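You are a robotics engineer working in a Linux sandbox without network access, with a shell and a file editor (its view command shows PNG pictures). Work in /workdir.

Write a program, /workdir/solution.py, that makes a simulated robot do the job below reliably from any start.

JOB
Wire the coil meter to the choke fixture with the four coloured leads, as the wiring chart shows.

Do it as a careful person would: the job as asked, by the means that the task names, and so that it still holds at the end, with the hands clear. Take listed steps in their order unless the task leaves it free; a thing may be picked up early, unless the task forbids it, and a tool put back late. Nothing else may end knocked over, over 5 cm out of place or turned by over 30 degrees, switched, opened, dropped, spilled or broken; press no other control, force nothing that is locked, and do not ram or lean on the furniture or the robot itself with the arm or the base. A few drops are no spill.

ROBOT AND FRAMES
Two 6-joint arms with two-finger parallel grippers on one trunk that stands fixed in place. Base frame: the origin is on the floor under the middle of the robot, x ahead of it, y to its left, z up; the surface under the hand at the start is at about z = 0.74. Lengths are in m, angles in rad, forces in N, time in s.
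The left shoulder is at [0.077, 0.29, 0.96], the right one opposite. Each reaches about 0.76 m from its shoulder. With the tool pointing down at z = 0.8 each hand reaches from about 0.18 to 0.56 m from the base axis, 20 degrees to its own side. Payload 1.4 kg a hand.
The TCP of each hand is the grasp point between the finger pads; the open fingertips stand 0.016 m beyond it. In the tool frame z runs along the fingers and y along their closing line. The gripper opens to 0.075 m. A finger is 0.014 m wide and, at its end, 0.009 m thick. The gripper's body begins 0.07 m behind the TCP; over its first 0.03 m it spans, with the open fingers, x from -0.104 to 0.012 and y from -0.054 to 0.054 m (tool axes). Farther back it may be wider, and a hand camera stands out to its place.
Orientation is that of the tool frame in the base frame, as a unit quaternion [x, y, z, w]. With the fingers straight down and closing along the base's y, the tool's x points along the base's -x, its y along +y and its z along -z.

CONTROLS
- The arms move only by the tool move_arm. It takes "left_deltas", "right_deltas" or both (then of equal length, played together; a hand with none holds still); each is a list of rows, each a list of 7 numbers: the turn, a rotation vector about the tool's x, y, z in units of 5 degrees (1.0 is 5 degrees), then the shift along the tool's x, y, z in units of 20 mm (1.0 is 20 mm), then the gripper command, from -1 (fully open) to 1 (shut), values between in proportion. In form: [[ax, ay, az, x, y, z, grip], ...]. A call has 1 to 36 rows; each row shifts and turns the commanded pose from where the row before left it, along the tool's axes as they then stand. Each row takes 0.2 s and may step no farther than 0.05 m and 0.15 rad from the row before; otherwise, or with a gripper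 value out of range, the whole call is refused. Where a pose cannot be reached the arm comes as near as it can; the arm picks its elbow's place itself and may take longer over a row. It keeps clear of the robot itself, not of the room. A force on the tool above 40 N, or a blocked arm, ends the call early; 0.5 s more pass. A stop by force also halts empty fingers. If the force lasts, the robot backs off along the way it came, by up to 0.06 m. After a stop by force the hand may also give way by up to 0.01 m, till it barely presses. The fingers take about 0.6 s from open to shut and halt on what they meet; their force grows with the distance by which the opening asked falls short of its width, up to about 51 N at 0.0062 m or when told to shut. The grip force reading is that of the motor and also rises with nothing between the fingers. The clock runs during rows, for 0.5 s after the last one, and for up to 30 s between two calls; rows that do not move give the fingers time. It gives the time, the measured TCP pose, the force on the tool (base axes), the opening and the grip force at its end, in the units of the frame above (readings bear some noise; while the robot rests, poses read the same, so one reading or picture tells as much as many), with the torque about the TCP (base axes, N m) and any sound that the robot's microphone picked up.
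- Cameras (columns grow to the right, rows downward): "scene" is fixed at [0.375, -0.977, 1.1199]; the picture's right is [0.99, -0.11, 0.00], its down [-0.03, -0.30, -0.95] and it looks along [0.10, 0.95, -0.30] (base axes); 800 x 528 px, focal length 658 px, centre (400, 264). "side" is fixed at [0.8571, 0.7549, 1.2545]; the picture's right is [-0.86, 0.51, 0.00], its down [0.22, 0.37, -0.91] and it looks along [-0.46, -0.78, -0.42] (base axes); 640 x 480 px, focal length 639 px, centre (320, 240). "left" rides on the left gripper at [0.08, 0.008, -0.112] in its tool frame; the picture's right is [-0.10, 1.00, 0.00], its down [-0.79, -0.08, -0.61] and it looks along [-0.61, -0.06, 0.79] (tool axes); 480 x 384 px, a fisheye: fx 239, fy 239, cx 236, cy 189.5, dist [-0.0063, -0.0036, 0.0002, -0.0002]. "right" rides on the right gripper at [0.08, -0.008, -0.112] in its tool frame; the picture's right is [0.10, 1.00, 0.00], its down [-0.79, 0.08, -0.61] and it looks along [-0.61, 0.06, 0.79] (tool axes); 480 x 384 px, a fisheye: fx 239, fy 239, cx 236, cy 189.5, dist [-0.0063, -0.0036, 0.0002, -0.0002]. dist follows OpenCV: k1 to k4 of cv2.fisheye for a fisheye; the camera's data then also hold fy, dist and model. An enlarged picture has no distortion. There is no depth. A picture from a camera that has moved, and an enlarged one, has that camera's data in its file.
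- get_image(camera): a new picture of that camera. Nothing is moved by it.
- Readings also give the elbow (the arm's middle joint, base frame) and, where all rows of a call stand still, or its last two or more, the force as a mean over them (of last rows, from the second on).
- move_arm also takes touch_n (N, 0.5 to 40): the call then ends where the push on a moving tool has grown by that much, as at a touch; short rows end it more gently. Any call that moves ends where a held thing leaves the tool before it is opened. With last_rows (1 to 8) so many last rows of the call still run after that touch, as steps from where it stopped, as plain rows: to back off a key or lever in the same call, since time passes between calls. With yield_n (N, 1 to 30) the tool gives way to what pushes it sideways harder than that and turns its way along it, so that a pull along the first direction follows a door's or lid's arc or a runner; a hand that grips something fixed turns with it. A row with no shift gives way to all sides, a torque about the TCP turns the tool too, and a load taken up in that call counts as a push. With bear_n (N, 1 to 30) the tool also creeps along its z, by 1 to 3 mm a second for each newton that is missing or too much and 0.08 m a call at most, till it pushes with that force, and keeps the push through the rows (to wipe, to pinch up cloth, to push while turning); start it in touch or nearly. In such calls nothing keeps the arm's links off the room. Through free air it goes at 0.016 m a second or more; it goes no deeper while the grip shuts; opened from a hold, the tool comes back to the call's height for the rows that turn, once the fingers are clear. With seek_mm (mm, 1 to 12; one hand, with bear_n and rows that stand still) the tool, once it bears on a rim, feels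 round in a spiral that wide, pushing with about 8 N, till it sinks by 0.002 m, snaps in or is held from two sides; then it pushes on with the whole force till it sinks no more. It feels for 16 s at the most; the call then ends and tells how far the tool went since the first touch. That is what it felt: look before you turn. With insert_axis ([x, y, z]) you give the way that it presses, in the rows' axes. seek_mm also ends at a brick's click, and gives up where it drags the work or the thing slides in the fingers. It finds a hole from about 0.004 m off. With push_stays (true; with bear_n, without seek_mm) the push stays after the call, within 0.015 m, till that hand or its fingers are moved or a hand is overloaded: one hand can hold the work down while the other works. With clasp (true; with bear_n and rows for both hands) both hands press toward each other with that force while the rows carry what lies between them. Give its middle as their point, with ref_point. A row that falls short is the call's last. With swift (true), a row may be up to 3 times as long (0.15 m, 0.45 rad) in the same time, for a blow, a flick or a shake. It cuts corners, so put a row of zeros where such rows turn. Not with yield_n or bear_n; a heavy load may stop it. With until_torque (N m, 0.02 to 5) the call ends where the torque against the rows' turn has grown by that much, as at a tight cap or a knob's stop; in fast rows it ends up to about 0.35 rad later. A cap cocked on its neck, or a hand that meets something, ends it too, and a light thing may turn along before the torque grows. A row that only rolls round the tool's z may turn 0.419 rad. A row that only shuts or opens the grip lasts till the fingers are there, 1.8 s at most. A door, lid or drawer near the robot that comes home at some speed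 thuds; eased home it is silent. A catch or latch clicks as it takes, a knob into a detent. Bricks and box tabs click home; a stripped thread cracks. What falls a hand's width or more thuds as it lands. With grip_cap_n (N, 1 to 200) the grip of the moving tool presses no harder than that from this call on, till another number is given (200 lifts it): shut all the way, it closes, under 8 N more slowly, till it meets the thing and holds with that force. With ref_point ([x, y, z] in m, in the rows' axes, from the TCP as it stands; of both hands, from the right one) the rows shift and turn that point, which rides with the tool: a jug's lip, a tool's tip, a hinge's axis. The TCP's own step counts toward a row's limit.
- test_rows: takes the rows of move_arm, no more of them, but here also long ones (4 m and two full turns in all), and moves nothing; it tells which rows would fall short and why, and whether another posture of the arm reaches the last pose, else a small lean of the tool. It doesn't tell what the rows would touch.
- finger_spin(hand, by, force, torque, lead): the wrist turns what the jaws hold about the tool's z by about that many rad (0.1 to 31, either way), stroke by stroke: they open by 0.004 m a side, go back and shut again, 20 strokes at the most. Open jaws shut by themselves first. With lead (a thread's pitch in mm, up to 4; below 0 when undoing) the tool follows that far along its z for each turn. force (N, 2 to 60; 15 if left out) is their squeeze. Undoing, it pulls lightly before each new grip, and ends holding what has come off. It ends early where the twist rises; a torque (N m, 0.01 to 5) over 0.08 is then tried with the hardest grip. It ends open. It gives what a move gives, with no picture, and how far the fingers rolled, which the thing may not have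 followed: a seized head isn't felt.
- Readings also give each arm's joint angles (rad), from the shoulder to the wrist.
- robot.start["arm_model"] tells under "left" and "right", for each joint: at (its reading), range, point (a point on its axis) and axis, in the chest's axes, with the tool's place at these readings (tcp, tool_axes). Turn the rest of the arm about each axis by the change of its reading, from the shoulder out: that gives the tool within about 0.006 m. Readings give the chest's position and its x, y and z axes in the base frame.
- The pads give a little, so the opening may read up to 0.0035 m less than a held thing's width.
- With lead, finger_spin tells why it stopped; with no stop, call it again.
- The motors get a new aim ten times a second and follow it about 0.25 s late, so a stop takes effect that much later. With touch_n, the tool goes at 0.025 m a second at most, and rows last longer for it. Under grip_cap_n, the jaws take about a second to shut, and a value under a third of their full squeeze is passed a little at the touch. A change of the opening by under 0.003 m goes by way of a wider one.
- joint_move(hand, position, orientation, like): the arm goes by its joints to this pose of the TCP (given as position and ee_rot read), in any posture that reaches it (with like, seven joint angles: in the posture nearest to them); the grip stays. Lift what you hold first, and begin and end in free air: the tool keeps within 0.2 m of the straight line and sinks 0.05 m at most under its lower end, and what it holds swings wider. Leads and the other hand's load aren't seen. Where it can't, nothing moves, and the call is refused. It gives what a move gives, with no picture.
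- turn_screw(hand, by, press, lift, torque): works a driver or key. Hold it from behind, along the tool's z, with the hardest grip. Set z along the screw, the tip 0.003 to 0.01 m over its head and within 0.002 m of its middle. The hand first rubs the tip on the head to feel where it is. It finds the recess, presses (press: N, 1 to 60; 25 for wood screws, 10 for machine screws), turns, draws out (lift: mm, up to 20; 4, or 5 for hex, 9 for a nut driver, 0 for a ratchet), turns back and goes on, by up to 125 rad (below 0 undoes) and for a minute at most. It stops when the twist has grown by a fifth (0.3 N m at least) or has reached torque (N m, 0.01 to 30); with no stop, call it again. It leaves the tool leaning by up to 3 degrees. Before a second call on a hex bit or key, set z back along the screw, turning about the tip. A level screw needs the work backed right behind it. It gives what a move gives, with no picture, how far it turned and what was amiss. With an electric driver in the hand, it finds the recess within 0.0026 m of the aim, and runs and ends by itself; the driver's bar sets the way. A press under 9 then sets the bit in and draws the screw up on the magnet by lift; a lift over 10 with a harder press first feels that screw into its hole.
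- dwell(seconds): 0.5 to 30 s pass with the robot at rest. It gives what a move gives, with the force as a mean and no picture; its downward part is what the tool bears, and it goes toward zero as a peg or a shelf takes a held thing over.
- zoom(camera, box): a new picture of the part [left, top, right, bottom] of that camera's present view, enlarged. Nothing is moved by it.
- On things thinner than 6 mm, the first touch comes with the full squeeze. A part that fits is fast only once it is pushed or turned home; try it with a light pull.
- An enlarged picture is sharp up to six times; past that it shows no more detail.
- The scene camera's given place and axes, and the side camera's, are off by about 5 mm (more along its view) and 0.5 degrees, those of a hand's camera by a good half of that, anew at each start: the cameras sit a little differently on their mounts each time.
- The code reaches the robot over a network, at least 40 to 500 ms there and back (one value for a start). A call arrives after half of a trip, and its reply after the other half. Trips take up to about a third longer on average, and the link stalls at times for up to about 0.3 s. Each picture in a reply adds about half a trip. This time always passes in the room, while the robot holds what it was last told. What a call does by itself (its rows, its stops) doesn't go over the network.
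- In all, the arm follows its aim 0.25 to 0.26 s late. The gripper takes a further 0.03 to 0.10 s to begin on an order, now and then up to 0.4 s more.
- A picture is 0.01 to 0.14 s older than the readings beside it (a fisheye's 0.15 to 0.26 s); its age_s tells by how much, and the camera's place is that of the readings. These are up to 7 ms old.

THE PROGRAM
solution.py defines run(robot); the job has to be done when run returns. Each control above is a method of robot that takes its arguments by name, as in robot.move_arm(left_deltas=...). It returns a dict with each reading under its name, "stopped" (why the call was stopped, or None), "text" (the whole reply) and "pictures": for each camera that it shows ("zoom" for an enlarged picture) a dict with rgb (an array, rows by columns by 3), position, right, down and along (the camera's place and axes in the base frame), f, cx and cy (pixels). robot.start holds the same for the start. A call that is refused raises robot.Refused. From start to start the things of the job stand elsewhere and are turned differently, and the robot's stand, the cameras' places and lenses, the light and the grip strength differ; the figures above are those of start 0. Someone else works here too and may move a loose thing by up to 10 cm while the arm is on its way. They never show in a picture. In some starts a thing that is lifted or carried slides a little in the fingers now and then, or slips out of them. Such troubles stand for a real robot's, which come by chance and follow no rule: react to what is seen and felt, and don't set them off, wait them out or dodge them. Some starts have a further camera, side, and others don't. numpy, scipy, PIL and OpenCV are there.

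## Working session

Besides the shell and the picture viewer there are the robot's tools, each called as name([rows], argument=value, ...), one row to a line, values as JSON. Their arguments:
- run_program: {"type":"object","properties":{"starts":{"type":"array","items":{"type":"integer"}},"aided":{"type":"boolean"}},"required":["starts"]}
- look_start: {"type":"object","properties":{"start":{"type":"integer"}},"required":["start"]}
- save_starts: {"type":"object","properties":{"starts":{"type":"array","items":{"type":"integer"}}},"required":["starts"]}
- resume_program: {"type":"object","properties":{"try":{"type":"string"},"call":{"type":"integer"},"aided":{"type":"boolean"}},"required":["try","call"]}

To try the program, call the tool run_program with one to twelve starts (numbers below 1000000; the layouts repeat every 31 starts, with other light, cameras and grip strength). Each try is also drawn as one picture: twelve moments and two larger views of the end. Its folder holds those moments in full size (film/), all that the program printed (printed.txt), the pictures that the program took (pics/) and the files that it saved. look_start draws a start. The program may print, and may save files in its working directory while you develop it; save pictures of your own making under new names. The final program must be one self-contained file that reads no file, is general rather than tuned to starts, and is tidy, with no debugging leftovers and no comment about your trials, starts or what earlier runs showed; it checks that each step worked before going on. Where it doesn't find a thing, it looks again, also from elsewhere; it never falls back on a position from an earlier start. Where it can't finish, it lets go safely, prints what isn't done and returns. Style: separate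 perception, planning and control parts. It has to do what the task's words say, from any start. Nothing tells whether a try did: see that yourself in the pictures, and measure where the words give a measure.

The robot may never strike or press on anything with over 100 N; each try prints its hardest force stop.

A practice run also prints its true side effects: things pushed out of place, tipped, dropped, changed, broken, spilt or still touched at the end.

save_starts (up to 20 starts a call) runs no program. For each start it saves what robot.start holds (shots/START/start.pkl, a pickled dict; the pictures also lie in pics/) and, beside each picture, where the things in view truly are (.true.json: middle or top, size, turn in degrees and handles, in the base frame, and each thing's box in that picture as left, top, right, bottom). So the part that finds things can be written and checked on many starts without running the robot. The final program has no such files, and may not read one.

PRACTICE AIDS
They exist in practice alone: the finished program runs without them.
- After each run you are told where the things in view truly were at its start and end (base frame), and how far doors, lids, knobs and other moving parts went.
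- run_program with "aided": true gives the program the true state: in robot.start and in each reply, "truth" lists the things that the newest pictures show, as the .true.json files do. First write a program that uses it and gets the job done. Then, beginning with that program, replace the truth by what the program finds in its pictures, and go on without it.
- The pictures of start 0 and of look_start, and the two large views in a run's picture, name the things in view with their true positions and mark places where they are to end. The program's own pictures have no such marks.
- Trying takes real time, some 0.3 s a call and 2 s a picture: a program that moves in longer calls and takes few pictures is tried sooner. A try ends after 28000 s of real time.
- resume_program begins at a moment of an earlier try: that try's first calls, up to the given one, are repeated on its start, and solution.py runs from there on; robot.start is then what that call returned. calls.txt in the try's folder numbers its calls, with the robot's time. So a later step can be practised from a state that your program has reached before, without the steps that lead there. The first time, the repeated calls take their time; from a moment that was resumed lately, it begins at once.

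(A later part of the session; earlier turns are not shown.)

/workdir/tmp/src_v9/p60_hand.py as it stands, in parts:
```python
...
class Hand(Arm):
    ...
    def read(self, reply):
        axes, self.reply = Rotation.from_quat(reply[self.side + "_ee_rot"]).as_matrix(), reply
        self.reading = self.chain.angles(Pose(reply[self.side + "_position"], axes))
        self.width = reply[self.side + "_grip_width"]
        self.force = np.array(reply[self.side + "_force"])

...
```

```bash
cd /workdir; cat tmp/m.py tmp/lg.sh tmp/mv.py tmp/build.py tmp/ed.py; cat src/p30_plugs.py
```

```text
from lib import *
T=[]
a=sys.argv[1:]; sc=.8
if '.' in a[-1]: sc=float(a.pop())
for x in a:
    if ':' in x: name,x=x.split(':'); R=Run(name if '_' in name else name.replace('s','_start'))
    n=min((k for k in R.files if k>=int(x)),default=max(R.files)); im=R.img(n); cv2.putText(im,f'{name} {n}',(5,25),0,.8,(255,0,255),2); T.append(cv2.resize(im,None,fx=sc,fy=sc,interpolation=cv2.INTER_AREA))
mont(T,'/workdir/tmp/a.png',4 if sc>.7 else 6 if sc<.6 else 5)
#!/bin/bash
# lg.sh RUN from to [pattern]
awk -v a=$2 -v b=$3 '{n=substr($1,2)+0} n>=a && n<=b' /workdir/runs/$1/log.txt | grep -E "${4:- (PICK|stand|DONE|watcher|no|home|take|Moved|SNAG|CHECK) }" | sed 's/((\[/[/; s/\.000//g' | cut -c1-${W:-200}
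import glob,re,sys,numpy as np
for d in sorted(glob.glob('/workdir/runs/'+sys.argv[1])):
    try: L=open(d+'/log.txt').read().split('\n')
    except: continue
    first={};last={}
    for l in L:
        m=re.match(r'#(\d+) \S+ observe (\w+) (\w+) .*\[([^\]]*)\]$',l)
        if m:
            v=np.array(m[4].split(),float)
            if int(m[1])<28: first[m[3]]=v
            last[m[3]]=v
    n=sum(' DRAW ' in l for l in L); sn=sum(' SNAG ' in l for l in L)
    if n and len(first)==2: print(d[-14:],'lay',int(d.split('start')[1])%31,'draws',n,'snags',sn,' '.join(f'{k} {np.linalg.norm((last[k]-first[k])[:2])*100:.1f}cm {np.degrees((last[k]-first[k])[2]):.0f}deg' for k in first))
import glob,sys,re
final='final' in sys.argv
s=''.join(open(f).read() for f in sorted(glob.glob('/workdir/src/p[0-8]*.py' if final else '/workdir/src/p*.py')))
if final: s=''.join(l for l in s.splitlines(True) if not l.rstrip().endswith('# DEV'))
compile(s,'solution.py','exec')
open('/workdir/solution.py','w').write(s); print(len(s.splitlines()),'lines')
import os
os.chdir('/workdir/src')
def sub(f,*pairs):
    s=open(f).read()
    for a,b in pairs:
        assert a in s,(f,a); s=s.replace(a,b)
    open(f,'w').write(s)
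def between(f,a,b,new):
    s=open(f).read(); i=s.index(a); j=s.index(b,i) if b else len(s); open(f,'w').write(s[:i]+new+s[j:])


# ======================================================================
# Perception: the fingers
# ======================================================================

# A finger's outline as its camera sees it: tool x, distance out from the pad, tool z.
FINGER_CORNERS = 1e-3 * np.array([[7.6, 15.95, -36.2], [5.9, 7.47, -11.35], [6.2, 2.58, 14.8],
                                  [6.2, 0, 14.8], [-6.7, 0, 14.8], [-28, 0, -15.2]])
FINGERTIP, FINGER_HALF = 0.0148, 0.0065
Fingers = namedtuple("Fingers", "pose width")


def finger_profile(z):
    """How thick a finger is, and how far back along the tool's x it reaches, at the tool's z."""
    return (np.interp(z, [-0.036, -0.011, FINGERTIP], [0.016, 0.0076, 0.0026]),
            np.interp(z, [-0.054, -0.015, FINGERTIP], [-0.095, -0.028, -FINGER_HALF]))


def behind_fingers(fingers, eye, points, margin=0.0008):
    lines = points[:, None] + np.linspace(0, 0.045, 31)[:, None] * unit(eye - points)[:, None]
    x, y, z = np.moveaxis(fingers.pose.local(lines), -1, 0)
    out, (thick, rear) = np.abs(y) - fingers.width / 2, finger_profile(z)
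    return np.any((out > -margin) & (out < thick + margin) & (x > rear - margin)
                  & (x < FINGER_HALF + margin) & (z < FINGERTIP + margin), axis=1)


def finger_edges(opening):
    edges = []
    for side in (-1, 1):
        corners = (FINGER_CORNERS + [0, opening / 2, 0]) * [1, side, 1]
        for k, count, out in ((0, 16, (0, side, 0)), (1, 16, (0, side, 0)), (2, 3, (0, 0, 1)),
                              (4, 16, (0, -side, 0))):
            run = corners[k + 1] - corners[k]
            edges += [(corners[k] + share * run, unit(run), out)
                      for share in np.linspace(0, 1, count + 4)[2:-2]]
    return np.array(edges).transpose(1, 0, 2)


def locate_camera(view, opening):
    """Where a hand camera truly sits, from its view of the fingers (all in the tool frame)."""
    points, tangents, rising = finger_edges(opening)
    image = 50 * np.log(view.rgb.max(axis=2) + 15)
    _, normals = edge_normals(view, points, tangents, rising)
    ahead, sideways = unit(-view.pose.p), np.array([0.0, 1.0, 0.0])
    grid = np.stack(np.meshgrid(np.arange(-18, 19, 2), *[np.arange(-12, 13)] * 2), axis=-1)
    shifts = 1e-3 * grid.reshape(-1, 3) @ [ahead, np.cross(ahead, sideways), sideways]
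    pixels = view.project(points + shifts[:, None])
    smooth = cv2.GaussianBlur(image, (0, 0), 1.5)
    contrast = sample(smooth, pixels + 2.5 * normals) - sample(smooth, pixels - 2.5 * normals)
    guess = Pose(shifts[np.clip(contrast, -20, 20).mean(axis=1).argmax()])
    fit = fit_outline(view, image,
                      lambda pose: (pose.apply(points), tangents, rising, np.ones(len(points))),
                      guess, [0.01] * 3 + [1e-5] * 3, [4, 3, 2, 1.5], 4)
    return view.pose.p - fit.pose.p if fit.met.mean() > 0.55 else None


# ======================================================================
# Perception: the plugs
# ======================================================================

# A plug's frame: origin amid its body, z along the pin, y level or along the closing line.
PLUG_RADIUS, PLUG_HALF, SLEEVE_LENGTH, PIN_LENGTH = 0.0065, 0.015, 0.01, 0.014
COLOURS = ("red", "yellow", "blue", "green")

# What is known of a plug: its pose, the covariance of three shifts and three turns along its
# own axes, and the share of its outline that was last seen.
Track = namedtuple("Track", "pose doubt seen")


def expected(pose, shifts, turns):
    """A track from a pose and the doubt in it: three shifts, and the turns about x and y."""
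    return Track(pose, np.diag(np.r_[shifts, turns, 1e-3] ** 2), 0.0)


def widened(track, shifts, turns):
    return track._replace(doubt=track.doubt + expected(track.pose, shifts, turns).doubt)


def tint(rgb, colour):
    """How strongly pixels have a lead's colour: about 50 on the lead, under 10 elsewhere."""
    r, g, b = np.moveaxis(rgb, -1, 0)
    excess = {"red": r - np.maximum(g, b) - 1.5 * np.maximum(g - b, 0),
              "yellow": np.minimum(r, g) - b - np.abs(r - g),
              "blue": b - np.maximum(r, g),
              "green": 1.3 * (g - np.maximum(r, b))}[colour]
    return (100 * np.maximum(excess, 0) / (np.maximum(np.maximum(r, g), b) + 15)).astype(np.float32)


def coloured(rgb, colour):
    """From 0 to 1: whether pixels belong to a lead of this colour."""
    return np.clip((tint(rgb, colour) - 12) / 16, 0, 1)


def lying_plug(place, pin_heading, pitch=0.0):
    """The pose of a plug on its side, with x upwards and the pin raised by pitch."""
    pin = bearing(pin_heading)
    return Pose(place, np.column_stack([UP, np.cross(pin, UP), pin]) @ rotation([0, pitch, 0]))


def levelled(plug):
    return lying_plug(plug.p, heading(plug.R[:, 2]))


def upright_plug(socket, azimuth, gap):
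    """The pose of a plug whose body is by gap over a socket, with x against the azimuth."""
    back = -bearing(azimuth)
    return Pose(socket + (gap + PLUG_HALF) * UP, np.column_stack([back, np.cross(-UP, back), -UP]))


def tip_of(plug):
    return plug.apply([0, 0, PLUG_HALF + PIN_LENGTH])


def plug_edges():
    """A plug's outline as seen from its x side: points, tangents and the way into the plug."""
    edges = []
    for across in np.array([[0, -1.0, 0], [0, 1.0, 0]]):
        edges += [(PLUG_RADIUS * across + z * UP, UP, -across)
                  for z in np.linspace(-0.9, 0.9, 20) * PLUG_HALF]
        edges += [(across * (0.004 - 0.0012 * share) - (PLUG_HALF + share * SLEEVE_LENGTH) * UP,
                   UP, -across) for share in np.linspace(0.25, 0.85, 6)]
        for end, shares in ((1, np.linspace(0.42, 0.8, 7)), (-1, np.linspace(0.68, 0.8, 4))):
            for share in shares:
                out = share * across + [np.sqrt(1 - share ** 2), 0, 0]
                edges.append((0.92 * PLUG_RADIUS * out + end * PLUG_HALF * UP, np.cross(UP, out),
                              -end * UP))
    return np.array(edges).transpose(1, 0, 2)


PLUG_EDGES = plug_edges()


def plug_outline(eye, pose, fingers):
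    """A plug's outline from an eye; parts hidden by its body or the fingers weigh nothing."""
    x, y, z = pose.local(eye)
    edges = PLUG_EDGES.copy()
    along = edges[0, :, 2]
    edges[:, along * z > 0, 0] *= -1
    beyond = (-along - PLUG_HALF) * np.hypot(x, y)
    shown = (beyond <= 0) | (beyond > 0.95 * PLUG_RADIUS * abs(z))
    points, tangents, rising = edges @ (pose.R @ rotation(np.arctan2(y, x) * UP)).T
    if fingers is not None:
        shown &= ~behind_fingers(fingers, eye, points + pose.p)
    return points + pose.p, tangents, rising, shown.astype(float)


def likely_turns(view, track):
    """Turns about a plug's x and y that its doubt allows and that look different, with their cost."""
    pose, spread = track.pose, np.sqrt(np.diag(track.doubt)[3:5])
    ranges = [0.1 * np.arange(-n, n + 1) for n in np.minimum(30 * spread, [31, 13]).astype(int)]
    turns = np.array(list(itertools.product(*ranges)))
    costs = np.sum((turns / spread) ** 2, axis=1)
    turns, costs = turns[np.argsort(costs)], np.sort(costs)
    axes = pose.R @ Rotation.from_euler("XY", turns).as_matrix()
    looks = (view.project(pose.p + 0.02 * axes[..., 2]) - view.project(pose.p)) / view.scale_at(pose.p)
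    _, firsts = np.unique(np.round(looks / 0.0018), axis=0, return_index=True)
    return [(axes[k], costs[k]) for k in firsts if costs[k] < 10]


def search_plug(view, image, track, fingers):
    """The pose within a track's doubt at which a plug's outline fits the image best.

    Colour behind the tail, and none before the pin, tell the two ends apart.
    """
    pose, scale = track.pose, view.scale_at(track.pose.p)
    middle, cell = view.project(pose.p), max(scale / 900, 1)
    slopes = (view.project(pose.apply(1e-4 * np.eye(3))) - middle).T / 1e-4
    spread = slopes @ track.doubt[:3, :3] @ slopes.T + cell ** 2 * np.eye(2)
    reach, size = int(3 * np.sqrt(spread.diagonal().max()) / cell), int(0.05 * scale / cell)
    grid = cell * np.stack(np.meshgrid(*[np.arange(-reach - size, reach + size + 1)] * 2), axis=-1)
    patch = sample(cv2.GaussianBlur(image, (0, 0), 0.4 * cell), middle + grid)
    layers = np.array([*np.moveaxis(edge_directions(patch), -1, 0), np.clip(patch / 40, 0, 1)])
    windows = np.lib.stride_tricks.sliding_window_view(layers, (2 * reach + 1,) * 2, axis=(1, 2))
    offsets = grid[size:-size, size:-size]
    far = np.sum(offsets @ np.linalg.inv(spread) * offsets, axis=-1)
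    penalty = np.float32(0.008 * far + (far > 10))
    marks = np.outer([-1, 1], np.linspace(0.024, 0.033, 4)).ravel()

    def gather(layer, pixels, weights):
        cells = np.clip(np.round((pixels - middle) / cell).astype(int) + size, 0, 2 * size)
        return np.tensordot(np.float32(weights), windows[layer, cells[:, 1], cells[:, 0]], 1)

    best, result = 0.2, None
    for axes, cost in likely_turns(view, track):
        points, tangents, rising, shown = plug_outline(view.pose.p, Pose(pose.p, axes), fingers)
        if shown.sum() < 16:
            continue
        pixels, normals = edge_normals(view, points, tangents, rising)
        score = (sum(gather(k, pixels, normals[:, k] * shown / shown.sum()) for k in (0, 1))
                 + gather(2, view.project(pose.p + np.outer(marks, axes[:, 2])), -0.04 * np.sign(marks))
                 - penalty - 0.008 * cost)
        if score.max() > best:
            best, offset = score.max(), offsets.reshape(-1, 2)[score.argmax()]
            shift = track.doubt[:3, :3] @ slopes.T @ np.linalg.solve(spread, offset)
            result = Pose(pose.apply(shift), axes)
    return result


def sight_plug(view, colour, track, fingers=None, least=0.55):
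    """A track improved by what a view shows; None if less than least of the outline is there."""
    image = np.minimum(tint(view.rgb, colour), 60)
    guess = search_plug(view, image, track, fingers)
    if guess is None:
        return None
    wide = max(2.5, 0.0018 * view.scale_at(guess.p))
    loose = np.clip(np.sqrt(np.diag(track.doubt)), [0.001] * 3 + [0.03, 0.03, 0], [0.01] * 3 + [0.2] * 3)
    fit = fit_outline(view, image, lambda pose: plug_outline(view.pose.p, pose, fingers), guess, loose,
                      [wide, 0.7 * wide, max(0.4 * wide, 2.2), 2.2], 2.0)
    seen = fit.met.sum() / max(plug_outline(view.pose.p, fit.pose, fingers)[3].sum(), 20)

    ray = fit.pose.local(view.pose.p)
    across = unit(np.cross(ray, UP))
    noise = 4 * fit.doubt + np.diag([0.0003] * 3 + [0.012] * 3) ** 2
    noise[:3, :3] += 0.03 ** 2 * np.outer(ray, ray)
    noise[3:, 3:] += 0.25 ** 2 * np.outer(across, across)
    change = np.eye(6)
    change[:3, :3] = fit.pose.R.T @ track.pose.R
    doubt = change @ track.doubt @ change.T
    x, y, z = track.pose.R.T @ fit.pose.R[:, 2]
    miss = np.r_[(fit.pose.p - track.pose.p) @ fit.pose.R, np.arctan2(-y, z), np.arcsin(x), 0]
    kept = noise @ np.linalg.inv(doubt + noise)
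    back = -kept @ miss
    note("sight", colour, seen, int(fit.met.sum()), miss * [1e3, 1e3, 1e3, 57.3, 57.3, 0], back * [1e3, 1e3, 1e3, 57.3, 57.3, 0])  # DEV
    if seen < least:
        return None
    return Track(fit.pose @ Pose(back[:3], rotation(back[3:])), kept @ doubt, seen)


def thick_spots(view, colour):
    """Rays to where a view from above shows a lead's colour as thick as a plug, thickest first."""
    plan = Plan(view, BENCH + PLUG_RADIUS, 0.0016)
    mask = plan.of(coloured(view.rgb, colour)) * plan.valid
    narrow, wide = (cv2.GaussianBlur(mask, (0, 0), blur / plan.cell) for blur in (0.005, 0.016))
    cells = peaks(np.where(wide < 0.6, narrow + 0.3 * wide, 0), 0.01 / plan.cell, 0.55)
    return [unit(plan.points[cell] - view.pose.p) for cell in cells[:8]]


def plug_near(view, colour, place, depth_doubt, pitch_doubt, least):
    """The plug, lying any way round, whose middle a view shows at about this place; or None."""
    prior = expected(lying_plug(place, 0), [0.003] * 3, [3, pitch_doubt])
    ray = unit(prior.pose.local(view.pose.p))
    prior.doubt[:3, :3] += depth_doubt ** 2 * np.outer(ray, ray)
    return sight_plug(view, colour, prior, least=least)


def cable_points(view, colour):
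    """Where a view from above shows a lead, as points on the bench."""
    mask = coloured(view.rgb, colour) > 0.4
    points = view.on_level(np.argwhere(mask)[:, ::-1], BENCH)
    return 0.004 * np.unique(np.round(points / 0.004), axis=0)


def cable_runs(points, plugs):
    """The unbroken runs of cable points that lead away from some plugs."""
    near = points[np.linalg.norm(points - plugs[0], axis=1) < 0.36]
    labels = fclusterdata(np.vstack([plugs, near])[:, :2], 0.013, "distance")
    return [run for label in set(labels[:len(plugs)]) if len(run := near[labels[len(plugs):] == label])]


def cable_holds(points, end):
    """Where a cable lies straight and alone, posed like a plug pointing to its end, and how far that is."""
    points = points[np.linalg.norm(points - end, axis=1) < 0.22]
    if not len(points):
        return
    apart = cdist(points, points)
    ways = dijkstra(apart * (apart < 0.013), indices=np.linalg.norm(points - end, axis=1).argmin())
    for way in np.arange(0.06, 0.2, 0.015):
        k = np.abs(ways - way).argmin()
        around = apart[k] < 0.02
        if abs(ways[k] - way) < 0.005 and around.sum() > 7 and np.ptp(ways[around]) < 0.06:
            middle = points[around].mean(axis=0)
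            hold = lying_plug(middle + PLUG_RADIUS * UP, heading(ways[around] @ (middle - points[around])))
            if np.abs(hold.local(points[around])[:, 1]).max() < 0.008:
                yield hold, way


def cable_at(view, colour, hold):
    """A hold on a cable, shifted sideways to where a close view shows the cable; or None."""
    points = view.on_level(np.argwhere(coloured(view.rgb, colour) > 0.5)[:, ::-1], BENCH + 0.003)
    _, aside, along = hold.local(points).T
    aside = aside[(np.abs(aside) < 0.02) & (np.abs(along) < 0.008)]
    return hold.shifted(np.median(aside) * hold.R[:, 1]) if len(aside) > 20 else None


def leads_beside(view, plug, opening):
    """Whether fingers with this opening would come down on some lead beside a plug."""
    across = np.outer([-1, 1], opening / 2 + np.array([0, 0.002, 0.004])).ravel()
    places = np.stack(np.meshgrid([-0.003], across, np.linspace(-0.018, 0.008, 9)), axis=-1)
    rgb = sample(view.rgb, view.project(plug.apply(places[:, 0])))
    return max(coloured(rgb, colour).max() for colour in COLOURS) > 0.6


def standing_gap(view, colour, socket, fingers=None):
    """How far the body of the plug in a socket is above the panel; None if there is none."""
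    plug = upright_plug(socket, heading(socket - view.pose.p), 0.003)
    track = sight_plug(view, colour, expected(plug, [0.0004, 0.0008, 0.004], [0.02, 0.02]), fingers, 0.45)
    return None if track is None else track.pose.p[2] - PLUG_HALF - socket[2]


def distinct(tracks):
    """The tracks that are not None, and of those that show the same plug only the first."""
    kept = []
    for track in filter(None, tracks):
        if all(np.linalg.norm(track.pose.p - other.pose.p) > 0.011 for other in kept):
            kept.append(track)
    return kept
```

```bash
cd /workdir; W=200 tmp/lg.sh 033_start86 420 1000 " (PICK|DONE|SNAG|DRAW|caught|END|NOPICK|UNPLUG|HOLD) " | cut -c1-330 | head -20; grep -n thud runs/033_start86/log.txt | cut -c1-300
```

```text
#426 766s DONE blue meter -0.123 [0.490 0.461 0.747] -141.0 90) ([0.503 0.179 0.800] 80.0 1))
#430 774s END blue fixture 1 1
#430 774s PICK blue left [0.488 0.462 0.746] 129.1 -12   None [0.491 0.461 0.747] -141.0 90) ([0.503 0.179 0.800] 80.0 1))
#488 874s DONE blue fixture 0.160 [0.506 -0.053 0.787] -117.0 4) ([0.503 0.179 0.800] 79.0 0))
#493 882s END green fixture 2 2
#493 882s DRAW green [0.460 -0.084 0.740]
#493 882s PICK green right [0.309 -0.194 0.742] -148.1 24   ([0.382 -0.378 0.746] 180.0) [0.310 -0.198 0.747] -58.0 90) ([0.299 -0.263 0.747] -26.0 90))
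#505 906s HOLD left [0.498 0.068 0.790] [0.496 0.069 0.787] [-0.1 -0.3 6.5] 0.186
#556 994s END green fixture 2 0
#556 994s DRAW green None
#560 1004s NOPICK green fixture [0.040 -0.237 0.052] -77.0 89) ([0.355 -0.412 0.007] -55.0 90))
#574 1027s DRAW green None
#590 1052s END green fixture 2 0
#590 1052s DRAW green None
#594 1059s NOPICK green fixture [0.040 -0.237 0.052] -77.0 89) ([0.355 -0.412 0.007] -55.0 90))
#625 1106s DRAW green None
#634 1118s END green fixture 2 0
#634 1118s DRAW green None
#638 1126s NOPICK green fixture [0.040 -0.237 0.052] -77.0 89) ([0.355 -0.412 0.007] -55.0 90))
#655 1157s END green fixture 2 0
1045:#538 966s play left 20 [0.225 0.498 0.992] strain 2.7 F (0.200 -1.300 -0.500) w 0.075 (heard: thud, thud)
```

View /workdir/runs/033_start86/film.png

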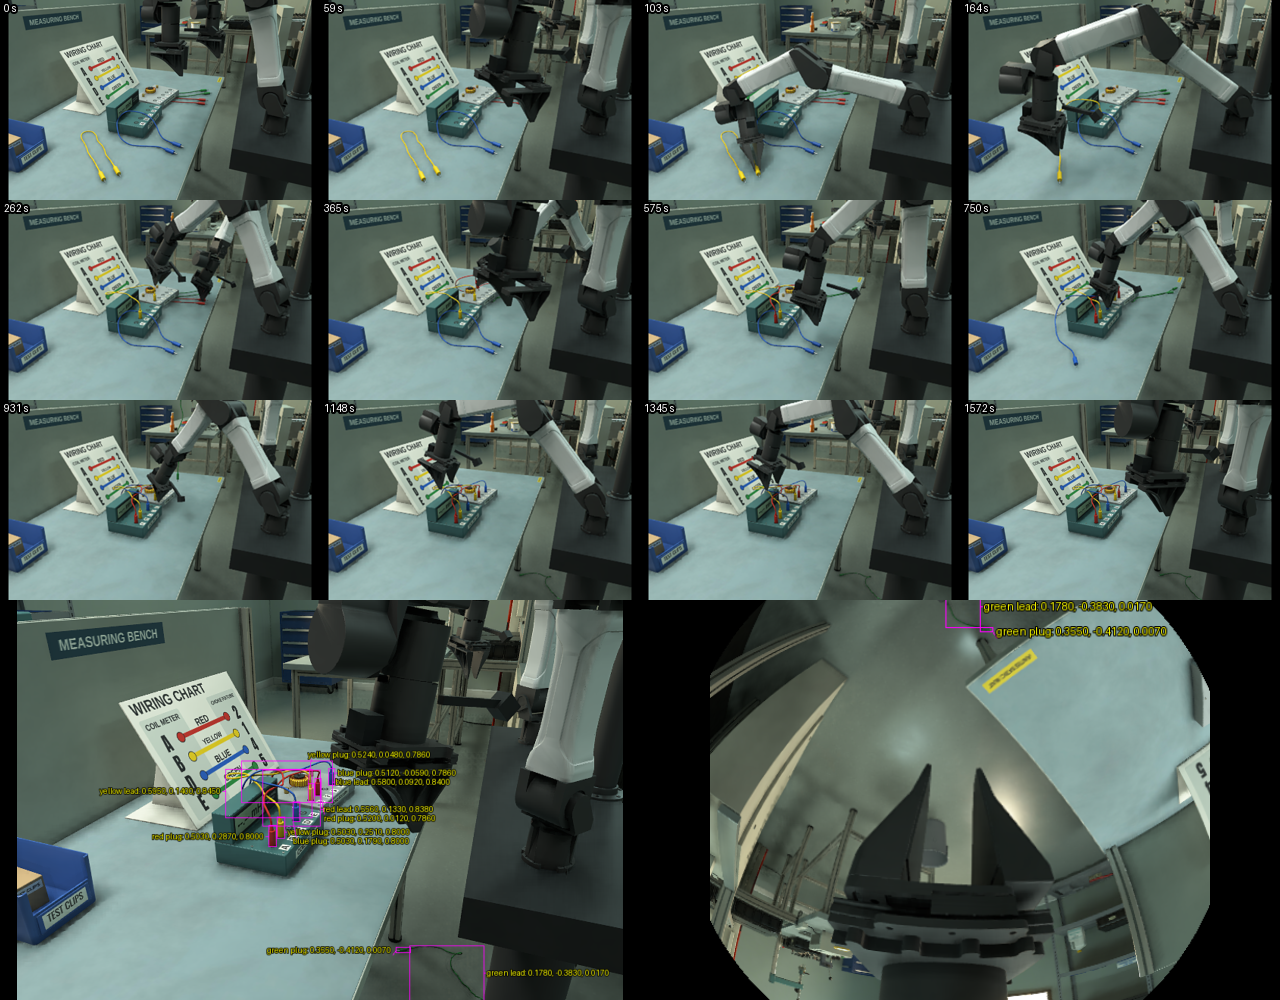

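```bash
cd /workdir; W=200 tmp/lg.sh 033_start86 503 540 " (TUG|HOLD|play|SNAG) " | cut -c1-170; ls runs/033_start86/pics | sed -n 1,400p | awk -F_ '{printf "%s ", $1}' | cut -c1-1500
```

```text
#503 901s play left 6 [0.497 0.069 0.805] strain 0.641 F (-0.100 -0.500 -0.100) w 0 
#504 903s play left 5 [0.504 0.065 0.800] strain 14.4 F (-2.5 1.700 3.5) w 0 
#505 906s play left 10 [0.496 0.069 0.787] strain 44.2 F (-0.100 -0.300 6.5) w 0 
#505 906s HOLD left [0.498 0.068 0.790] [0.496 0.069 0.787] [-0.1 -0.3 6.5] 0.186
#506 907s play right 4 [0.326 -0.183 0.792] strain 4.9 F (0.300 -0.300 -1.200) w 0.011 
#506 907s TUG 4.9 [0.326 -0.183 0.792] [0.300 -0.300 -1.200] 11.5
#507 909s play right 4 [0.360 -0.159 0.831] strain 2.7 F (-1.600 -1.100 -0.600) w 0.011 
#507 909s TUG 2.7 [0.360 -0.159 0.831] [-1.6 -1.1 -0.6] 11.5
#508 910s play right 5 [0.407 -0.126 0.858] strain 4.8 F (0.300 -0.100 -0.600) w 0.011 
#508 910s TUG 4.8 [0.407 -0.126 0.858] [0.300 -0.100 -0.600] 11.5
#509 912s play right 5 [0.440 -0.102 0.894] strain 3.8 F (-1 0.300 0.300) w 0.011 
#509 912s TUG 3.8 [0.440 -0.102 0.894] [-1 0.300 0.300] 11.5
#510 914s play right 6 [0.439 -0.103 0.946] strain 7.9 F (-1.100 -0.500 -1.600) w 0.011 
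#510 914s TUG 7.9 [0.439 -0.103 0.946] [-1.1 -0.5 -1.6] 11.5
#511 916s play right 6 [0.434 -0.102 0.986] strain 24.8 F (0 -0.700 -7.4) w 0.011 
#511 916s TUG 24.8 [0.434 -0.102 0.986] [0.0 -0.7 -7.4] 11.5
#512 918s play right 6 [0.438 -0.104 1.046] strain 24.1 F (0.300 0.400 -3.1) w 0.011 
#512 918s TUG 24.1 [0.438 -0.104 1.046] [0.3 0.4 -3.1] 11.5
#513 920s play right 6 [0.442 -0.101 1.118] strain 6.2 F (-0.300 -0.900 -1) w 0.011 
#513 920s TUG 6.2 [0.442 -0.101 1.118] [-0.300 -0.900 -1] 11.5
#514 922s play right 6 [0.442 -0.100 1.176] strain 7.2 F (1 0.300 -0.500) w 0.011 
#514 922s TUG 7.2 [0.442 -0.100 1.176] [1 0.300 -0.500] 11.5
#515 924s play right 5 [0.444 -0.099 1.229] strain 7.2 F (0.700 -0.600 -0.100) w 0.011 
#515 924s TUG 7.2 [0.444 -0.099 1.229] [0.700 -0.600 -0.100] 11.5
#516 926s play right 5 [0.442 -0.100 1.293] strain 3.1 F (0.700 0.100 2.3) w 0.011 
#516 926s TUG 3.1 [0.442 -0.100 1.293] [0.7 0.1 2.3] 11.5
#517 927s play right 5 [0.4 -0.1 1.3] strain 7.7 F (0.900 -0.300 -0.600) w 0.011 
#517 927s TUG 7.7 [0.4 -0.1 1.3] [0.900 -0.300 -0.600] 11.5
#518 929s play right 4 [0.4 -0.2 1.3] strain 3.7 F (1.100 0.100 4.0) w 0.011 
#518 929s TUG 3.7 [0.4 -0.2 1.3] [1.1 0.1 4.0] 11.5
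#519 931s play right 5 [0.4 -0.2 1.3] strain 6.3 F (0.500 0.900 -0.200) w 0.011 
#519 931s TUG 6.3 [0.4 -0.2 1.3] [0.500 0.900 -0.200] 11.5
#520 932s play right 4 [0.4 -0.3 1.3] strain 4.8 F (0.500 -0.800 1.400) w 0.011 
#520 932s TUG 4.8 [0.4 -0.3 1.3] [0.5 -0.8 1.4] 11.5
#521 934s play right 5 [0.5 -0.3 1.3] strain 4.3 F (-0.800 0.100 -0.100) w 0.011 
#521 934s TUG 4.3 [0.5 -0.3 1.3] [-0.800 0.100 -0.100] 11.5
#522 936s play right 5 [0.468 -0.325 1.255] strain 4.6 F (-0.800 0.100 -2.1) w 0.011 
#522 936s TUG 4.6 [0.468 -0.325 1.255] [-0.8 0.1 -2.1] 11.5
#523 938s play right 5 [0.484 -0.328 1.203] strain 2.9 F (0.900 0.200 0.500) w 0.011 
#523 938s TUG 2.9 [0.484 -0.328 1.203] [0.900 0.200 0.500] 11.5
#524 939s play right 5 [0.500 -0.331 1.148] strain 4.1 F (-1.100 0.700 0.500) w 0.011 
#524 939s TUG 4.1 [0.500 -0.331 1.148] [-1.100 0.700 0.500] 11.5
#525 941s play right 5 [0.516 -0.335 1.094] strain 5.3 F (-0.200 0.100 0.400) w 0.011 
#525 941s TUG 5.3 [0.516 -0.335 1.094] [-0.200 0.100 0.400] 11.5
#526 943s play right 5 [0.535 -0.339 1.034] strain 4.7 F (-1.100 -0.700 -0.500) w 0.011 
#526 943s TUG 4.7 [0.535 -0.339 1.034] [-1.100 -0.700 -0.500] 11.5
#527 945s play right 5 [0.543 -0.344 0.967] strain 8.1 F (1.300 -0.700 1.400) w 0.011 
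#527 945s TUG 8.1 [0.543 -0.344 0.967] [1.3 -0.7 1.4] 11.5
#528 946s play right 4 [0.521 -0.355 0.922] strain 5.1 F (1.600 1.300 0) w 0.011 
#528 946s TUG 5.1 [0.521 -0.355 0.922] [1.6 1.3 0.0] 11.5
#529 948s play right 5 [0.496 -0.365 0.870] strain 4.1 F (0.900 -0.600 -0.100) w 0.011 
#529 948s TUG 4.1 [0.496 -0.365 0.870] [0.900 -0.600 -0.100] 11.5
#530 950s play right 4 [0.475 -0.375 0.825] strain 3.0 F (0.500 -0.600 1) w 0.011 
#530 950s TUG 3.0 [0.475 -0.375 0.825] [0.500 -0.600 1] 11.5
#531 951s play right 5 [0.434 -0.380 0.782] strain 3.7 F (0.900 -0.600 -0.700) w 0.011 
#531 951s TUG 3.7 [0.434 -0.380 0.782] [0.900 -0.600 -0.700] 11.5
#532 953s play right 5 [0.375 -0.379 0.764] strain 2.2 F (0.200 0.400 -0.800) w 0.011 
#532 953s TUG 2.2 [0.375 -0.379 0.764] [0.200 0.400 -0.800] 11.5
#533 954s play right 4 [0.376 -0.378 0.757] strain 1.306 F (-0.100 -0.500 1.300) w 0.011 
#534 956s play right 2 [0.376 -0.378 0.754] strain 2.7 F (-1.800 -0.800 1.700) w 0.011 
#535 958s play left 7 [0.493 0.066 0.822] strain 5.0 F (0.300 0 -0.400) w 0 
#536 959s play right 2 [0.375 -0.378 0.754] strain 0.864 F (0.600 0.500 -0.500) w 0.026 
#537 961s play right 4 [0.373 -0.378 0.782] strain 2.8 F (0.600 0.300 0.100) w 0.026 
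#538 966s play left 20 [0.225 0.498 0.992] strain 2.7 F (0.200 -1.300 -0.500) w 0.075 (heard: thud, thud)
#539 970s play right 16 [0.444 -0.042 0.917] strain 3.9 F (1.700 2.0 0.900) w 0.026 
000 000 000 000 000 000 000 000 001 001 002 002 003 003 004 004 005 005 006 006 011 011 013 013 016 016 018 018 023 023 025 025 028 028 030 030 033 033 034 034 038 038 039 039 042 042 047 047 048 048 053 053 054 054 057 057 059 059 061 061 075 075 076 076 078 078 079 079 082 082 083 083 085 085 086 086 090 090 092 092 098 098 103 103 104 104 106 106 108 108 113 113 117 117 132 132 133 133 136 136 137 137 139 139 140 140 143 143 144 144 147 147 149 149 154 154 158 158 159 159 162 162 164 164 166 166 170 170 210 210 212 212 213 213 214 214 216 216 218 218 221 221 234 234 235 235 237 237 238 238 240 240 241 241 243 243 244 244 247 247 248 248 250 250 251 251 257 257 258 258 261 261 262 262 265 265 267 267 271 271 276 276 277 277 279 279 281 281 284 284 301 301 302 302 306 306 308 308 312 312 325 325 326 326 328 328 329 329 331 331 332 332 334 334 335 335 341 341 342 342 345 345 346 346 349 349 351 351 355 355 359 359 360 360 363 363 365 365 367 367 370 370 411 411 413 413 414 414 415 415 418 418 420 420 422 422 434 434 435 435 437 437 438 438 440 440 441 441 444 444 445 445 447 447 448 448 450 450 451 451 457 457 458 458 461 461 463 463 468 468 470 470 474 474 478 478 479 479 481 481 483 483 486 486 501 501 502 502 504 504 505 505 507 507 508 508 510 510 511 511 517 517 518 518 521 521 522 522 525 525 527 527 529 529 533 533 538 538 542 542 544 544 545 545 547 547 549 549 551 551 554 554 593 593 595 595 597 597 599 599 602 602 604 604 607 607 609 609 610 610 612 612 614 614 616 
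```

```bash
cd /workdir; cat > tmp/land.py <<'E'
import glob,re,sys,numpy as np
for d in sorted(glob.glob('/workdir/runs/'+sys.argv[1])):
    try: L=open(d+'/log.txt').read().split('\n')
    except: continue
    mx=None; front=None; state=0
    for l in L:
        m=re.match(r'#(\d+) \S+ observe (\w+) meter .*\[([^\]]*)\]$',l)
        if m and front is None: mx=np.array(m[3].split(),float)
        if ' caught ' in l: front=mx[0]-0.214
        if ' DRAW ' in l: state=1; col=l.split()[3]
        elif state==1 and ' PICK ' in l:
            side=l.split()[4]; v=re.findall(r'\[([^\]]*)\]',l); spot=np.array(v[1].split(),float); state=2
        elif state==2 and ' HOLD ' in l: state=3
        elif state==3 and ' SNAG ' in l: state=0
        elif state==3 and (' PICK ' in l or ' NOPICK ' in l):
            v=[np.array(x.split(),float) for x in re.findall(r'\[([^\]]*)\]',l)[-2:]]
            v.sort(key=lambda p:np.linalg.norm(p-spot))
            print(d[-14:],col,side,'front %.3f'%front,'spot',np.round(spot[:2]-[front,0],2),'held',np.round(v[0]-[front,spot[1],.74],2),'free',np.round(v[1]-[front,spot[1],.74],2), 'my %.2f'%mx[1])
            state=0
E
python tmp/land.py '02[5-9]*'; python tmp/land.py '03*'
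```

```text
ns/025_start14 blue left front 0.248 spot [0.1  0.45] held [0.18 0.02 0.01] free [0.17 0.06 0.01] my 0.12
ns/025_start14 yellow left front 0.248 spot [0.09 0.48] held [ 0.09 -0.    0.01] free [ 0.21 -0.15  0.01] my 0.12
uns/025_start3 blue left front 0.299 spot [0.07 0.38] held [0.07 0.05 0.01] free [0.06 0.09 0.01] my 0.12
uns/025_start3 blue left front 0.299 spot [0.04 0.38] held [0.02 0.   0.01] free [ 0.2  -0.3   0.06] my 0.12
uns/025_start3 blue left front 0.299 spot [0.08 0.41] held [ 0.08 -0.01  0.01] free [ 0.2  -0.33  0.06] my 0.12
ns/026_start32 blue left front 0.237 spot [0.11 0.45] held [0.12 0.02 0.01] free [ 0.2  -0.16  0.01] my 0.07
ns/026_start34 blue left front 0.297 spot [0.03 0.47] held [0.03 0.01 0.01] free [ 0.11 -0.1   0.01] my 0.11
ns/026_start40 red right front 0.250 spot [ 0.09 -0.57] held [0.12 0.01 0.01] free [0.1  0.11 0.01] my 0.01
ns/026_start45 blue left front 0.249 spot [0.09 0.48] held [ 0.11 -0.01  0.01] free [ 0.24 -0.23  0.01] my 0.12
ns/026_start45 red right front 0.249 spot [ 0.1  -0.48] held [0.08 0.   0.01] free [ 0.15 -0.02  0.01] my 0.12
ns/026_start51 blue left front 0.248 spot [0.11 0.43] held [ 0.11 -0.01  0.01] free [ 0.13 -0.03  0.01] my 0.07
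ns/026_start51 red right front 0.248 spot [ 0.09 -0.53] held [ 0.09 -0.    0.01] free [0.16 0.08 0.01] my 0.07
ns/026_start55 red right front 0.286 spot [ 0.07 -0.35] held [ 0.07 -0.    0.01] free [0.04 0.1  0.01] my 0.22
ns/026_start55 blue left front 0.286 spot [0.05 0.49] held [ 0.06 -0.01  0.01] free [ 0.22 -0.23  0.07] my 0.22
ns/026_start55 green right front 0.286 spot [ 0.07 -0.38] held [ 0.07 -0.    0.01] free [0.03 0.06 0.01] my 0.22
ns/028_start51 blue left front 0.257 spot [0.09 0.43] held [ 0.1  -0.01  0.01] free [ 0.23 -0.13  0.01] my 0.10
ns/029_start59 red right front 0.238 spot [ 0.14 -0.33] held [0.14 0.01 0.01] free [0.24 0.34 0.05] my 0.22
ns/031_start76 blue left front 0.247 spot [0.1  0.45] held [ 0.12 -0.    0.01] free [0.03 0.07 0.01] my 0.12
ns/033_start63 blue left front 0.232 spot [0.11 0.4 ] held [0.13 0.01 0.01] free [0.06 0.02 0.01] my 0.06
ns/033_start66 red right front 0.290 spot [ 0.09 -0.52] held [0.12 0.01 0.01] free [0.16 0.04 0.01] my 0.07
ns/033_start67 red right front 0.286 spot [ 0.09 -0.45] held [ 0.08 -0.    0.01] free [ 0.08 -0.04  0.01] my 0.12
ns/033_start82 red right front 0.246 spot [ 0.09 -0.5 ] held [0.1  0.   0.01] free [ 0.21 -0.01  0.01] my 0.07
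ns/033_start86 red right front 0.284 spot [ 0.1  -0.35] held [0.12 0.01 0.01] free [ 0.24 -0.03  0.01] my 0.22
ns/033_start86 blue left front 0.284 spot [0.1  0.55] held [ 0.11 -0.    0.01] free [ 0.21 -0.07  0.01] my 0.22
ns/033_start91 red right front 0.295 spot [ 0.07 -0.44] held [0.07 0.   0.01] free [ 0.06 -0.02  0.01] my 0.12
```

```bash
cd /workdir; python tmp/mv.py '03*'; for s in 66 82; do echo == $s; grep -E " (DRAW|HOLD|TUG|HELPER|SNAG) " runs/033_start$s/log.txt | sed 's/\.000//g' | cut -c1-120 | head -34; done
```

```text
ns/031_start76 lay 14 draws 4 snags 2 meter 1.3cm -7deg fixture 7.1cm 21deg
ns/033_start63 lay 1 draws 1 snags 0 meter 2.1cm 8deg fixture 0.1cm -0deg
ns/033_start66 lay 4 draws 1 snags 0 meter 0.9cm -1deg fixture 7.7cm -29deg
ns/033_start67 lay 5 draws 1 snags 0 meter 0.5cm 0deg fixture 0.1cm 1deg
ns/033_start69 lay 7 draws 1 snags 0 meter 0.4cm -0deg fixture 0.4cm -0deg
ns/033_start82 lay 20 draws 3 snags 1 meter 1.6cm -6deg fixture 4.3cm -21deg
ns/033_start86 lay 24 draws 25 snags 0 meter 0.9cm 0deg fixture 2.2cm 1deg
ns/033_start91 lay 29 draws 1 snags 0 meter 0.1cm 0deg fixture 0.2cm 0deg
== 66
#124 242s DRAW red [0.468 -0.272 0.740]
#137 270s HOLD left [0.490 -0.075 0.790] [0.489 -0.074 0.788] [1.2 -1.3 7.5] 0.163
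#138 272s TUG 6.2 [0.346 -0.324 0.802] [0 0.800 -0.400] 11.4
#138 272s HELPER [0 0 0] [1.2 -1.4 7.0]
#139 274s TUG 3.8 [0.389 -0.304 0.845] [-1.200 0 -0.100] 11.4
#139 274s HELPER [0 0 0] [1.2 -1.0 7.2]
#140 276s TUG 10.8 [0.432 -0.282 0.871] [-1.7 -0.3 -0.6] 11.4
#140 276s HELPER [-0.002 0.002 -0.001] [-0.7 -1.4 7.0]
#141 278s TUG 26.5 [0.431 -0.281 0.909] [1.4 -0.2 -6.0] 11.4
#141 278s HELPER [0.005 0.098 0.097] [1.2 -1.3 7.2]
#142 280s TUG 27.5 [0.432 -0.283 0.966] [1.0 0.2 -5.5] 11.4
#142 280s HELPER [-0.094 0.095 0.104] [0.4 -1.4 7.0]
#143 282s TUG 28.3 [0.436 -0.283 1.023] [2.1 -0.8 -8.8] 11.4
#143 282s HELPER [-0.196 0.197 0.105] [0.1 -0.4 7.2]
#144 285s TUG 34.7 [0.439 -0.281 1.075] [1.9 -0.9 -10.5] 11.4
#144 285s HELPER [2.1 4.7 0.7] [0.9 -0.1 9.1]
#145 287s TUG 43.9 [0.439 -0.276 1.126] [2.0 0.3 -11.6] 11.4
#145 287s HELPER [5.6 10.3 0.8] [1.4 2.0 8.9]
#146 289s TUG 49.9 [0.438 -0.273 1.170] [1.6 0.7 -11.3] 11.5
#146 289s HELPER [8.3 13.7 0.6] [2.8 0.8 4.2]
#147 291s TUG 7.9 [0.438 -0.279 1.288] [-0.600 -0.200 0.400] 11.5
#147 291s HELPER [-0.0 15.7 -11.2] [0.4 0.5 7.0]
#148 293s TUG 3.6 [0.4 -0.3 1.3] [-0.300 -0.800 0.900] 11.5
#148 293s HELPER [-0.0 15.7 -11.2] [1.2 1.9 6.7]
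#149 295s TUG 3.3 [0.4 -0.4 1.3] [-1.5 -0.1 -3.6] 11.4
#149 295s HELPER [-0.0 15.7 -11.1] [1.4 1.4 5.8]
#150 297s TUG 4.4 [0.4 -0.4 1.3] [-0.100 -0.400 -0.700] 11.4
#150 297s HELPER [-0.0 15.7 -11.2] [0.7 0.2 5.6]
#151 298s TUG 3.2 [0.4 -0.5 1.3] [0.500 -0.600 -0.400] 11.4
#151 298s HELPER [-0.0 15.7 -11.2] [1.5 0.9 4.7]
#152 300s TUG 1.967 [0.464 -0.460 1.267] [-0.200 -0.900 -0.400] 11.4
#152 300s HELPER [-0.0 15.7 -11.2] [1.5 1.4 5.6]
#153 302s TUG 1.569 [0.481 -0.463 1.218] [0.700 1.100 1.100] 11.4
#153 302s HELPER [-0.0 15.7 -11.2] [1.6 0.6 5.0]
== 82
#205 380s DRAW blue [0.424 0.164 0.740]
#217 404s HOLD right [0.433 -0.023 0.804] [0.440 -0.020 0.820] [-1.8 -2.1 10.3] 0.097
#218 406s TUG 2.0 [0.334 0.181 0.801] [2.4 -0.6 -1.7] 11.1
#218 406s HELPER [0.001 -0.101 0] [-2.8 -2.3 11.7]
#219 407s TUG 17.3 [0.360 0.178 0.837] [1.5 -0.8 -9.0] 11.5
#219 407s HELPER [0.102 -0.101 -0] [-2.5 -1.4 11.7]
#220 409s TUG 26.8 [0.385 0.173 0.880] [2.0 -0.3 -10.7] 11.4
#220 409s HELPER [0.102 -0.101 -0] [-2.1 -1.4 11.5]
#221 411s TUG 34.5 [0.385 0.173 0.929] [1.4 0.1 -11.0] 11.4
#221 411s HELPER [0 0 0] [-3.2 -0.9 12.2]
#222 413s TUG 32.9 [0.385 0.170 0.993] [1.7 -0.6 -10.0] 11.4
#222 413s HELPER [0.197 0.393 0.118] [-2.2 -1.5 11.0]
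#223 415s TUG 31.4 [0.389 0.167 1.047] [0.1 0.3 -11.4] 11.4
#223 415s HELPER [0.192 0.999 0.119] [-2.0 -0.2 9.6]
#224 417s TUG 38.4 [0.389 0.165 1.099] [1.2 -0.6 -11.8] 11.4
#224 417s HELPER [0.292 1.298 0.220] [-2.6 -0.2 10.8]
#225 419s TUG 40.6 [0.384 0.168 1.151] [1.0 -0.1 -11.1] 11.4
#225 419s HELPER [0.4 1.8 0.3] [-1.9 -1.1 10.6]
#226 421s TUG 64.9 [0.383 0.165 1.184] [5.0 -2.4 -10.3] 11.4
#226 421s HELPER [0.905 -1.007 0.109] [-3.6 -2.5 14.7]
#227 423s TUG 87.8 [0.390 0.160 1.228] [2.8 -0.7 -14.7] 11.4
#227 423s HELPER [-1.5 -18.0 0.7] [-3.6 -5.0 16.3]
#228 425s TUG 43.5 [0.391 0.193 1.297] [0.9 -1.1 -4.1] 11.5
#228 425s HELPER [-15.2 -15.3 -24.3] [-0.2 -1.3 3.1]
#228 425s SNAG 43.5 [0.391 0.193 1.297]
#276 504s DRAW blue [0.424 0.164 0.740]
#291 536s TUG 4.5 [0.334 0.195 0.796] [0.100 0.500 -0.500] 11.2
#291 536s HELPER [-0.004 0.001 0] [1.8 -0.2 0.7]
#292 538s TUG 4.1 [0.369 0.183 0.848] [-1.7 1.2 -1.4] 11.2
#292 538s HELPER [-0.086 1.115 -0.009] [0.400 -0.100 -0.200]
#293 541s TUG 5.7 [0.396 0.172 0.892] [0.200 0 -1] 11.2
#293 541s HELPER [-0.085 1.216 -0.008] [0.8 -1.4 0.1]
#294 543s TUG 5.2 [0.396 0.172 0.951] [0.0 0.0 -1.3] 11.2
#294 543s HELPER [-0.187 1.215 -0.108] [0.500 -0.500 -0.300]
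```

```bash
cd /workdir; for s in 66 82 ; do echo == $s; n=$(grep -n " PUT " runs/033_start$s/log.txt | head -1 | cut -d: -f1); tail -n +$n runs/033_start$s/log.txt | grep -E " (PUT|PUSH|play) " | sed 's/\.000//g' | cut -c1-130 | head -48; done
```

```text
== 66
#625 1233s PUT fixture 1.972 [-0.084 -0.020 0] 28.7
#625 1233s PUSH right [0.064 -0.098 -0.034] [0.810 0.586 0] 0.030
#626 1240s play left 27 [0.225 0.499 0.992] strain 2.3 F (0.100 1.100 1) w 0.026 
#627 1243s play right 11 [0.341 -0.295 0.822] strain 3.7 F (0.400 0 0.800) w 0 
#628 1245s play right 6 [0.338 -0.296 0.768] strain 1.915 F (0.200 -0.500 1.200) w 0 
#629 1247s play right 7 [0.346 -0.292 0.771] strain 21.7 F (-9.7 -5.2 9.1) w 0 
#630 1249s play right 5 [0.347 -0.291 0.771] strain 35.2 F (-12.4 -8.3 11.1) w 0 
#631 1251s play right 5 [0.347 -0.290 0.771] strain 48.6 F (-13.8 -10.1 15.1) w 0 
#632 1253s play right 6 [0.337 -0.297 0.767] strain 1.185 F (0.400 0 -0.200) w 0 
#633 1256s play right 9 [0.334 -0.182 0.913] strain 2.3 F (-0.600 -0.400 0) w 0.026 
#635 1261s play right 13 [0.226 -0.501 0.990] strain 2.6 F (0.300 0 0.200) w 0.026 
#636 1266s play left 16 [0.381 0.092 0.921] strain 2.9 F (0 1.600 0.900) w 0.026 
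#638 1271s play left 16 [0.227 0.497 0.990] strain 2.0 F (-0.300 -0.100 -0.500) w 0.026 
#639 1275s play right 13 [0.294 -0.189 0.926] strain 3.9 F (-0.400 0.500 0.600) w 0.026 
#641 1280s play right 13 [0.226 -0.502 0.987] strain 4.2 F (-0.300 0.600 -1.100) w 0.026 
== 82
#763 1398s PUT meter 0.334 [0.009 0.009 0] 6.5
#763 1398s PUT fixture 1.485 [-0.053 -0.021 0] 28.7
#763 1398s PUSH right [0.093 -0.098 -0.034] [0.539 0.842 0] 0.030
#764 1402s play left 16 [0.226 0.498 0.989] strain 1.589 F (1.800 1.400 1.900) w 0.075 
#765 1407s play right 21 [0.353 -0.319 0.823] strain 2.6 F (-0.600 -0.100 0.800) w 0 
#766 1409s play right 6 [0.353 -0.319 0.772] strain 2.1 F (-0.500 -0.100 1.100) w 0 
#767 1411s play right 6 [0.358 -0.312 0.773] strain 18.8 F (-3.6 -3.7 2.2) w 0 
#768 1413s play right 4 [0.359 -0.311 0.773] strain 30.3 F (-5.7 -7.3 4.1) w 0 
#769 1414s play right 4 [0.359 -0.310 0.773] strain 42.0 F (-6.4 -9.9 5.0) w 0 
#770 1416s play right 4 [0.360 -0.309 0.773] strain 53.4 F (-9.0 -10.9 4.1) w 0 
#771 1418s play right 4 [0.368 -0.304 0.773] strain 57.0 F (-6.7 -11.7 2.6) w 0 
#772 1419s play right 4 [0.383 -0.295 0.775] strain 54.7 F (-4.3 -9.1 -1.400) w 0 
#773 1422s play right 7 [0.350 -0.318 0.770] strain 4.1 F (0.100 1.100 -0.400) w 0 
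#774 1424s play right 10 [0.272 -0.181 0.915] strain 2.1 F (-0.100 -0.100 -0.300) w 0.026 
#775 1424s PUT fixture 1.097 [-0.042 -0.007 0] 20.5
#775 1424s PUSH right [-0.038 -0.039 -0.034] [0.910 -0.414 0] 0.030
#776 1429s play right 12 [0.276 -0.171 0.821] strain 1.567 F (1 0.100 1) w 0 
#777 1431s play right 5 [0.277 -0.168 0.771] strain 2.2 F (0 0.300 0.100) w 0 
#778 1433s play right 6 [0.286 -0.171 0.773] strain 18.3 F (-7.0 1.800 3.0) w 0 
#779 1434s play right 4 [0.287 -0.172 0.773] strain 29.9 F (-9.2 3.2 3.4) w 0 
#780 1436s play right 4 [0.288 -0.172 0.773] strain 41.9 F (-12.2 5.5 6.4) w 0 
#781 1438s play right 4 [0.289 -0.172 0.773] strain 54.0 F (-18.1 3.7 12.4) w 0 
#782 1440s play right 6 [0.275 -0.169 0.770] strain 3.1 F (1.100 0 -1.400) w 0 
#783 1443s play right 13 [0.281 -0.174 0.915] strain 2.9 F (-0.200 0.200 -0.300) w 0.026 
#785 1448s play right 13 [0.229 -0.500 0.989] strain 2.2 F (1.300 -0.500 -0.100) w 0.026 
#786 1452s play left 15 [0.350 0.107 0.927] strain 6.7 F (0.900 0.300 -0.200) w 0.075 
#788 1458s play left 15 [0.226 0.495 0.986] strain 6.2 F (-0.400 -0.800 -1.700) w 0.075 
#789 1461s play right 14 [0.242 -0.182 0.925] strain 2.5 F (0.600 -0.400 -0.400) w 0.026 
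#791 1466s play right 14 [0.228 -0.502 0.987] strain 4.4 F (-0.200 1.100 -0.700) w 0.026 
```

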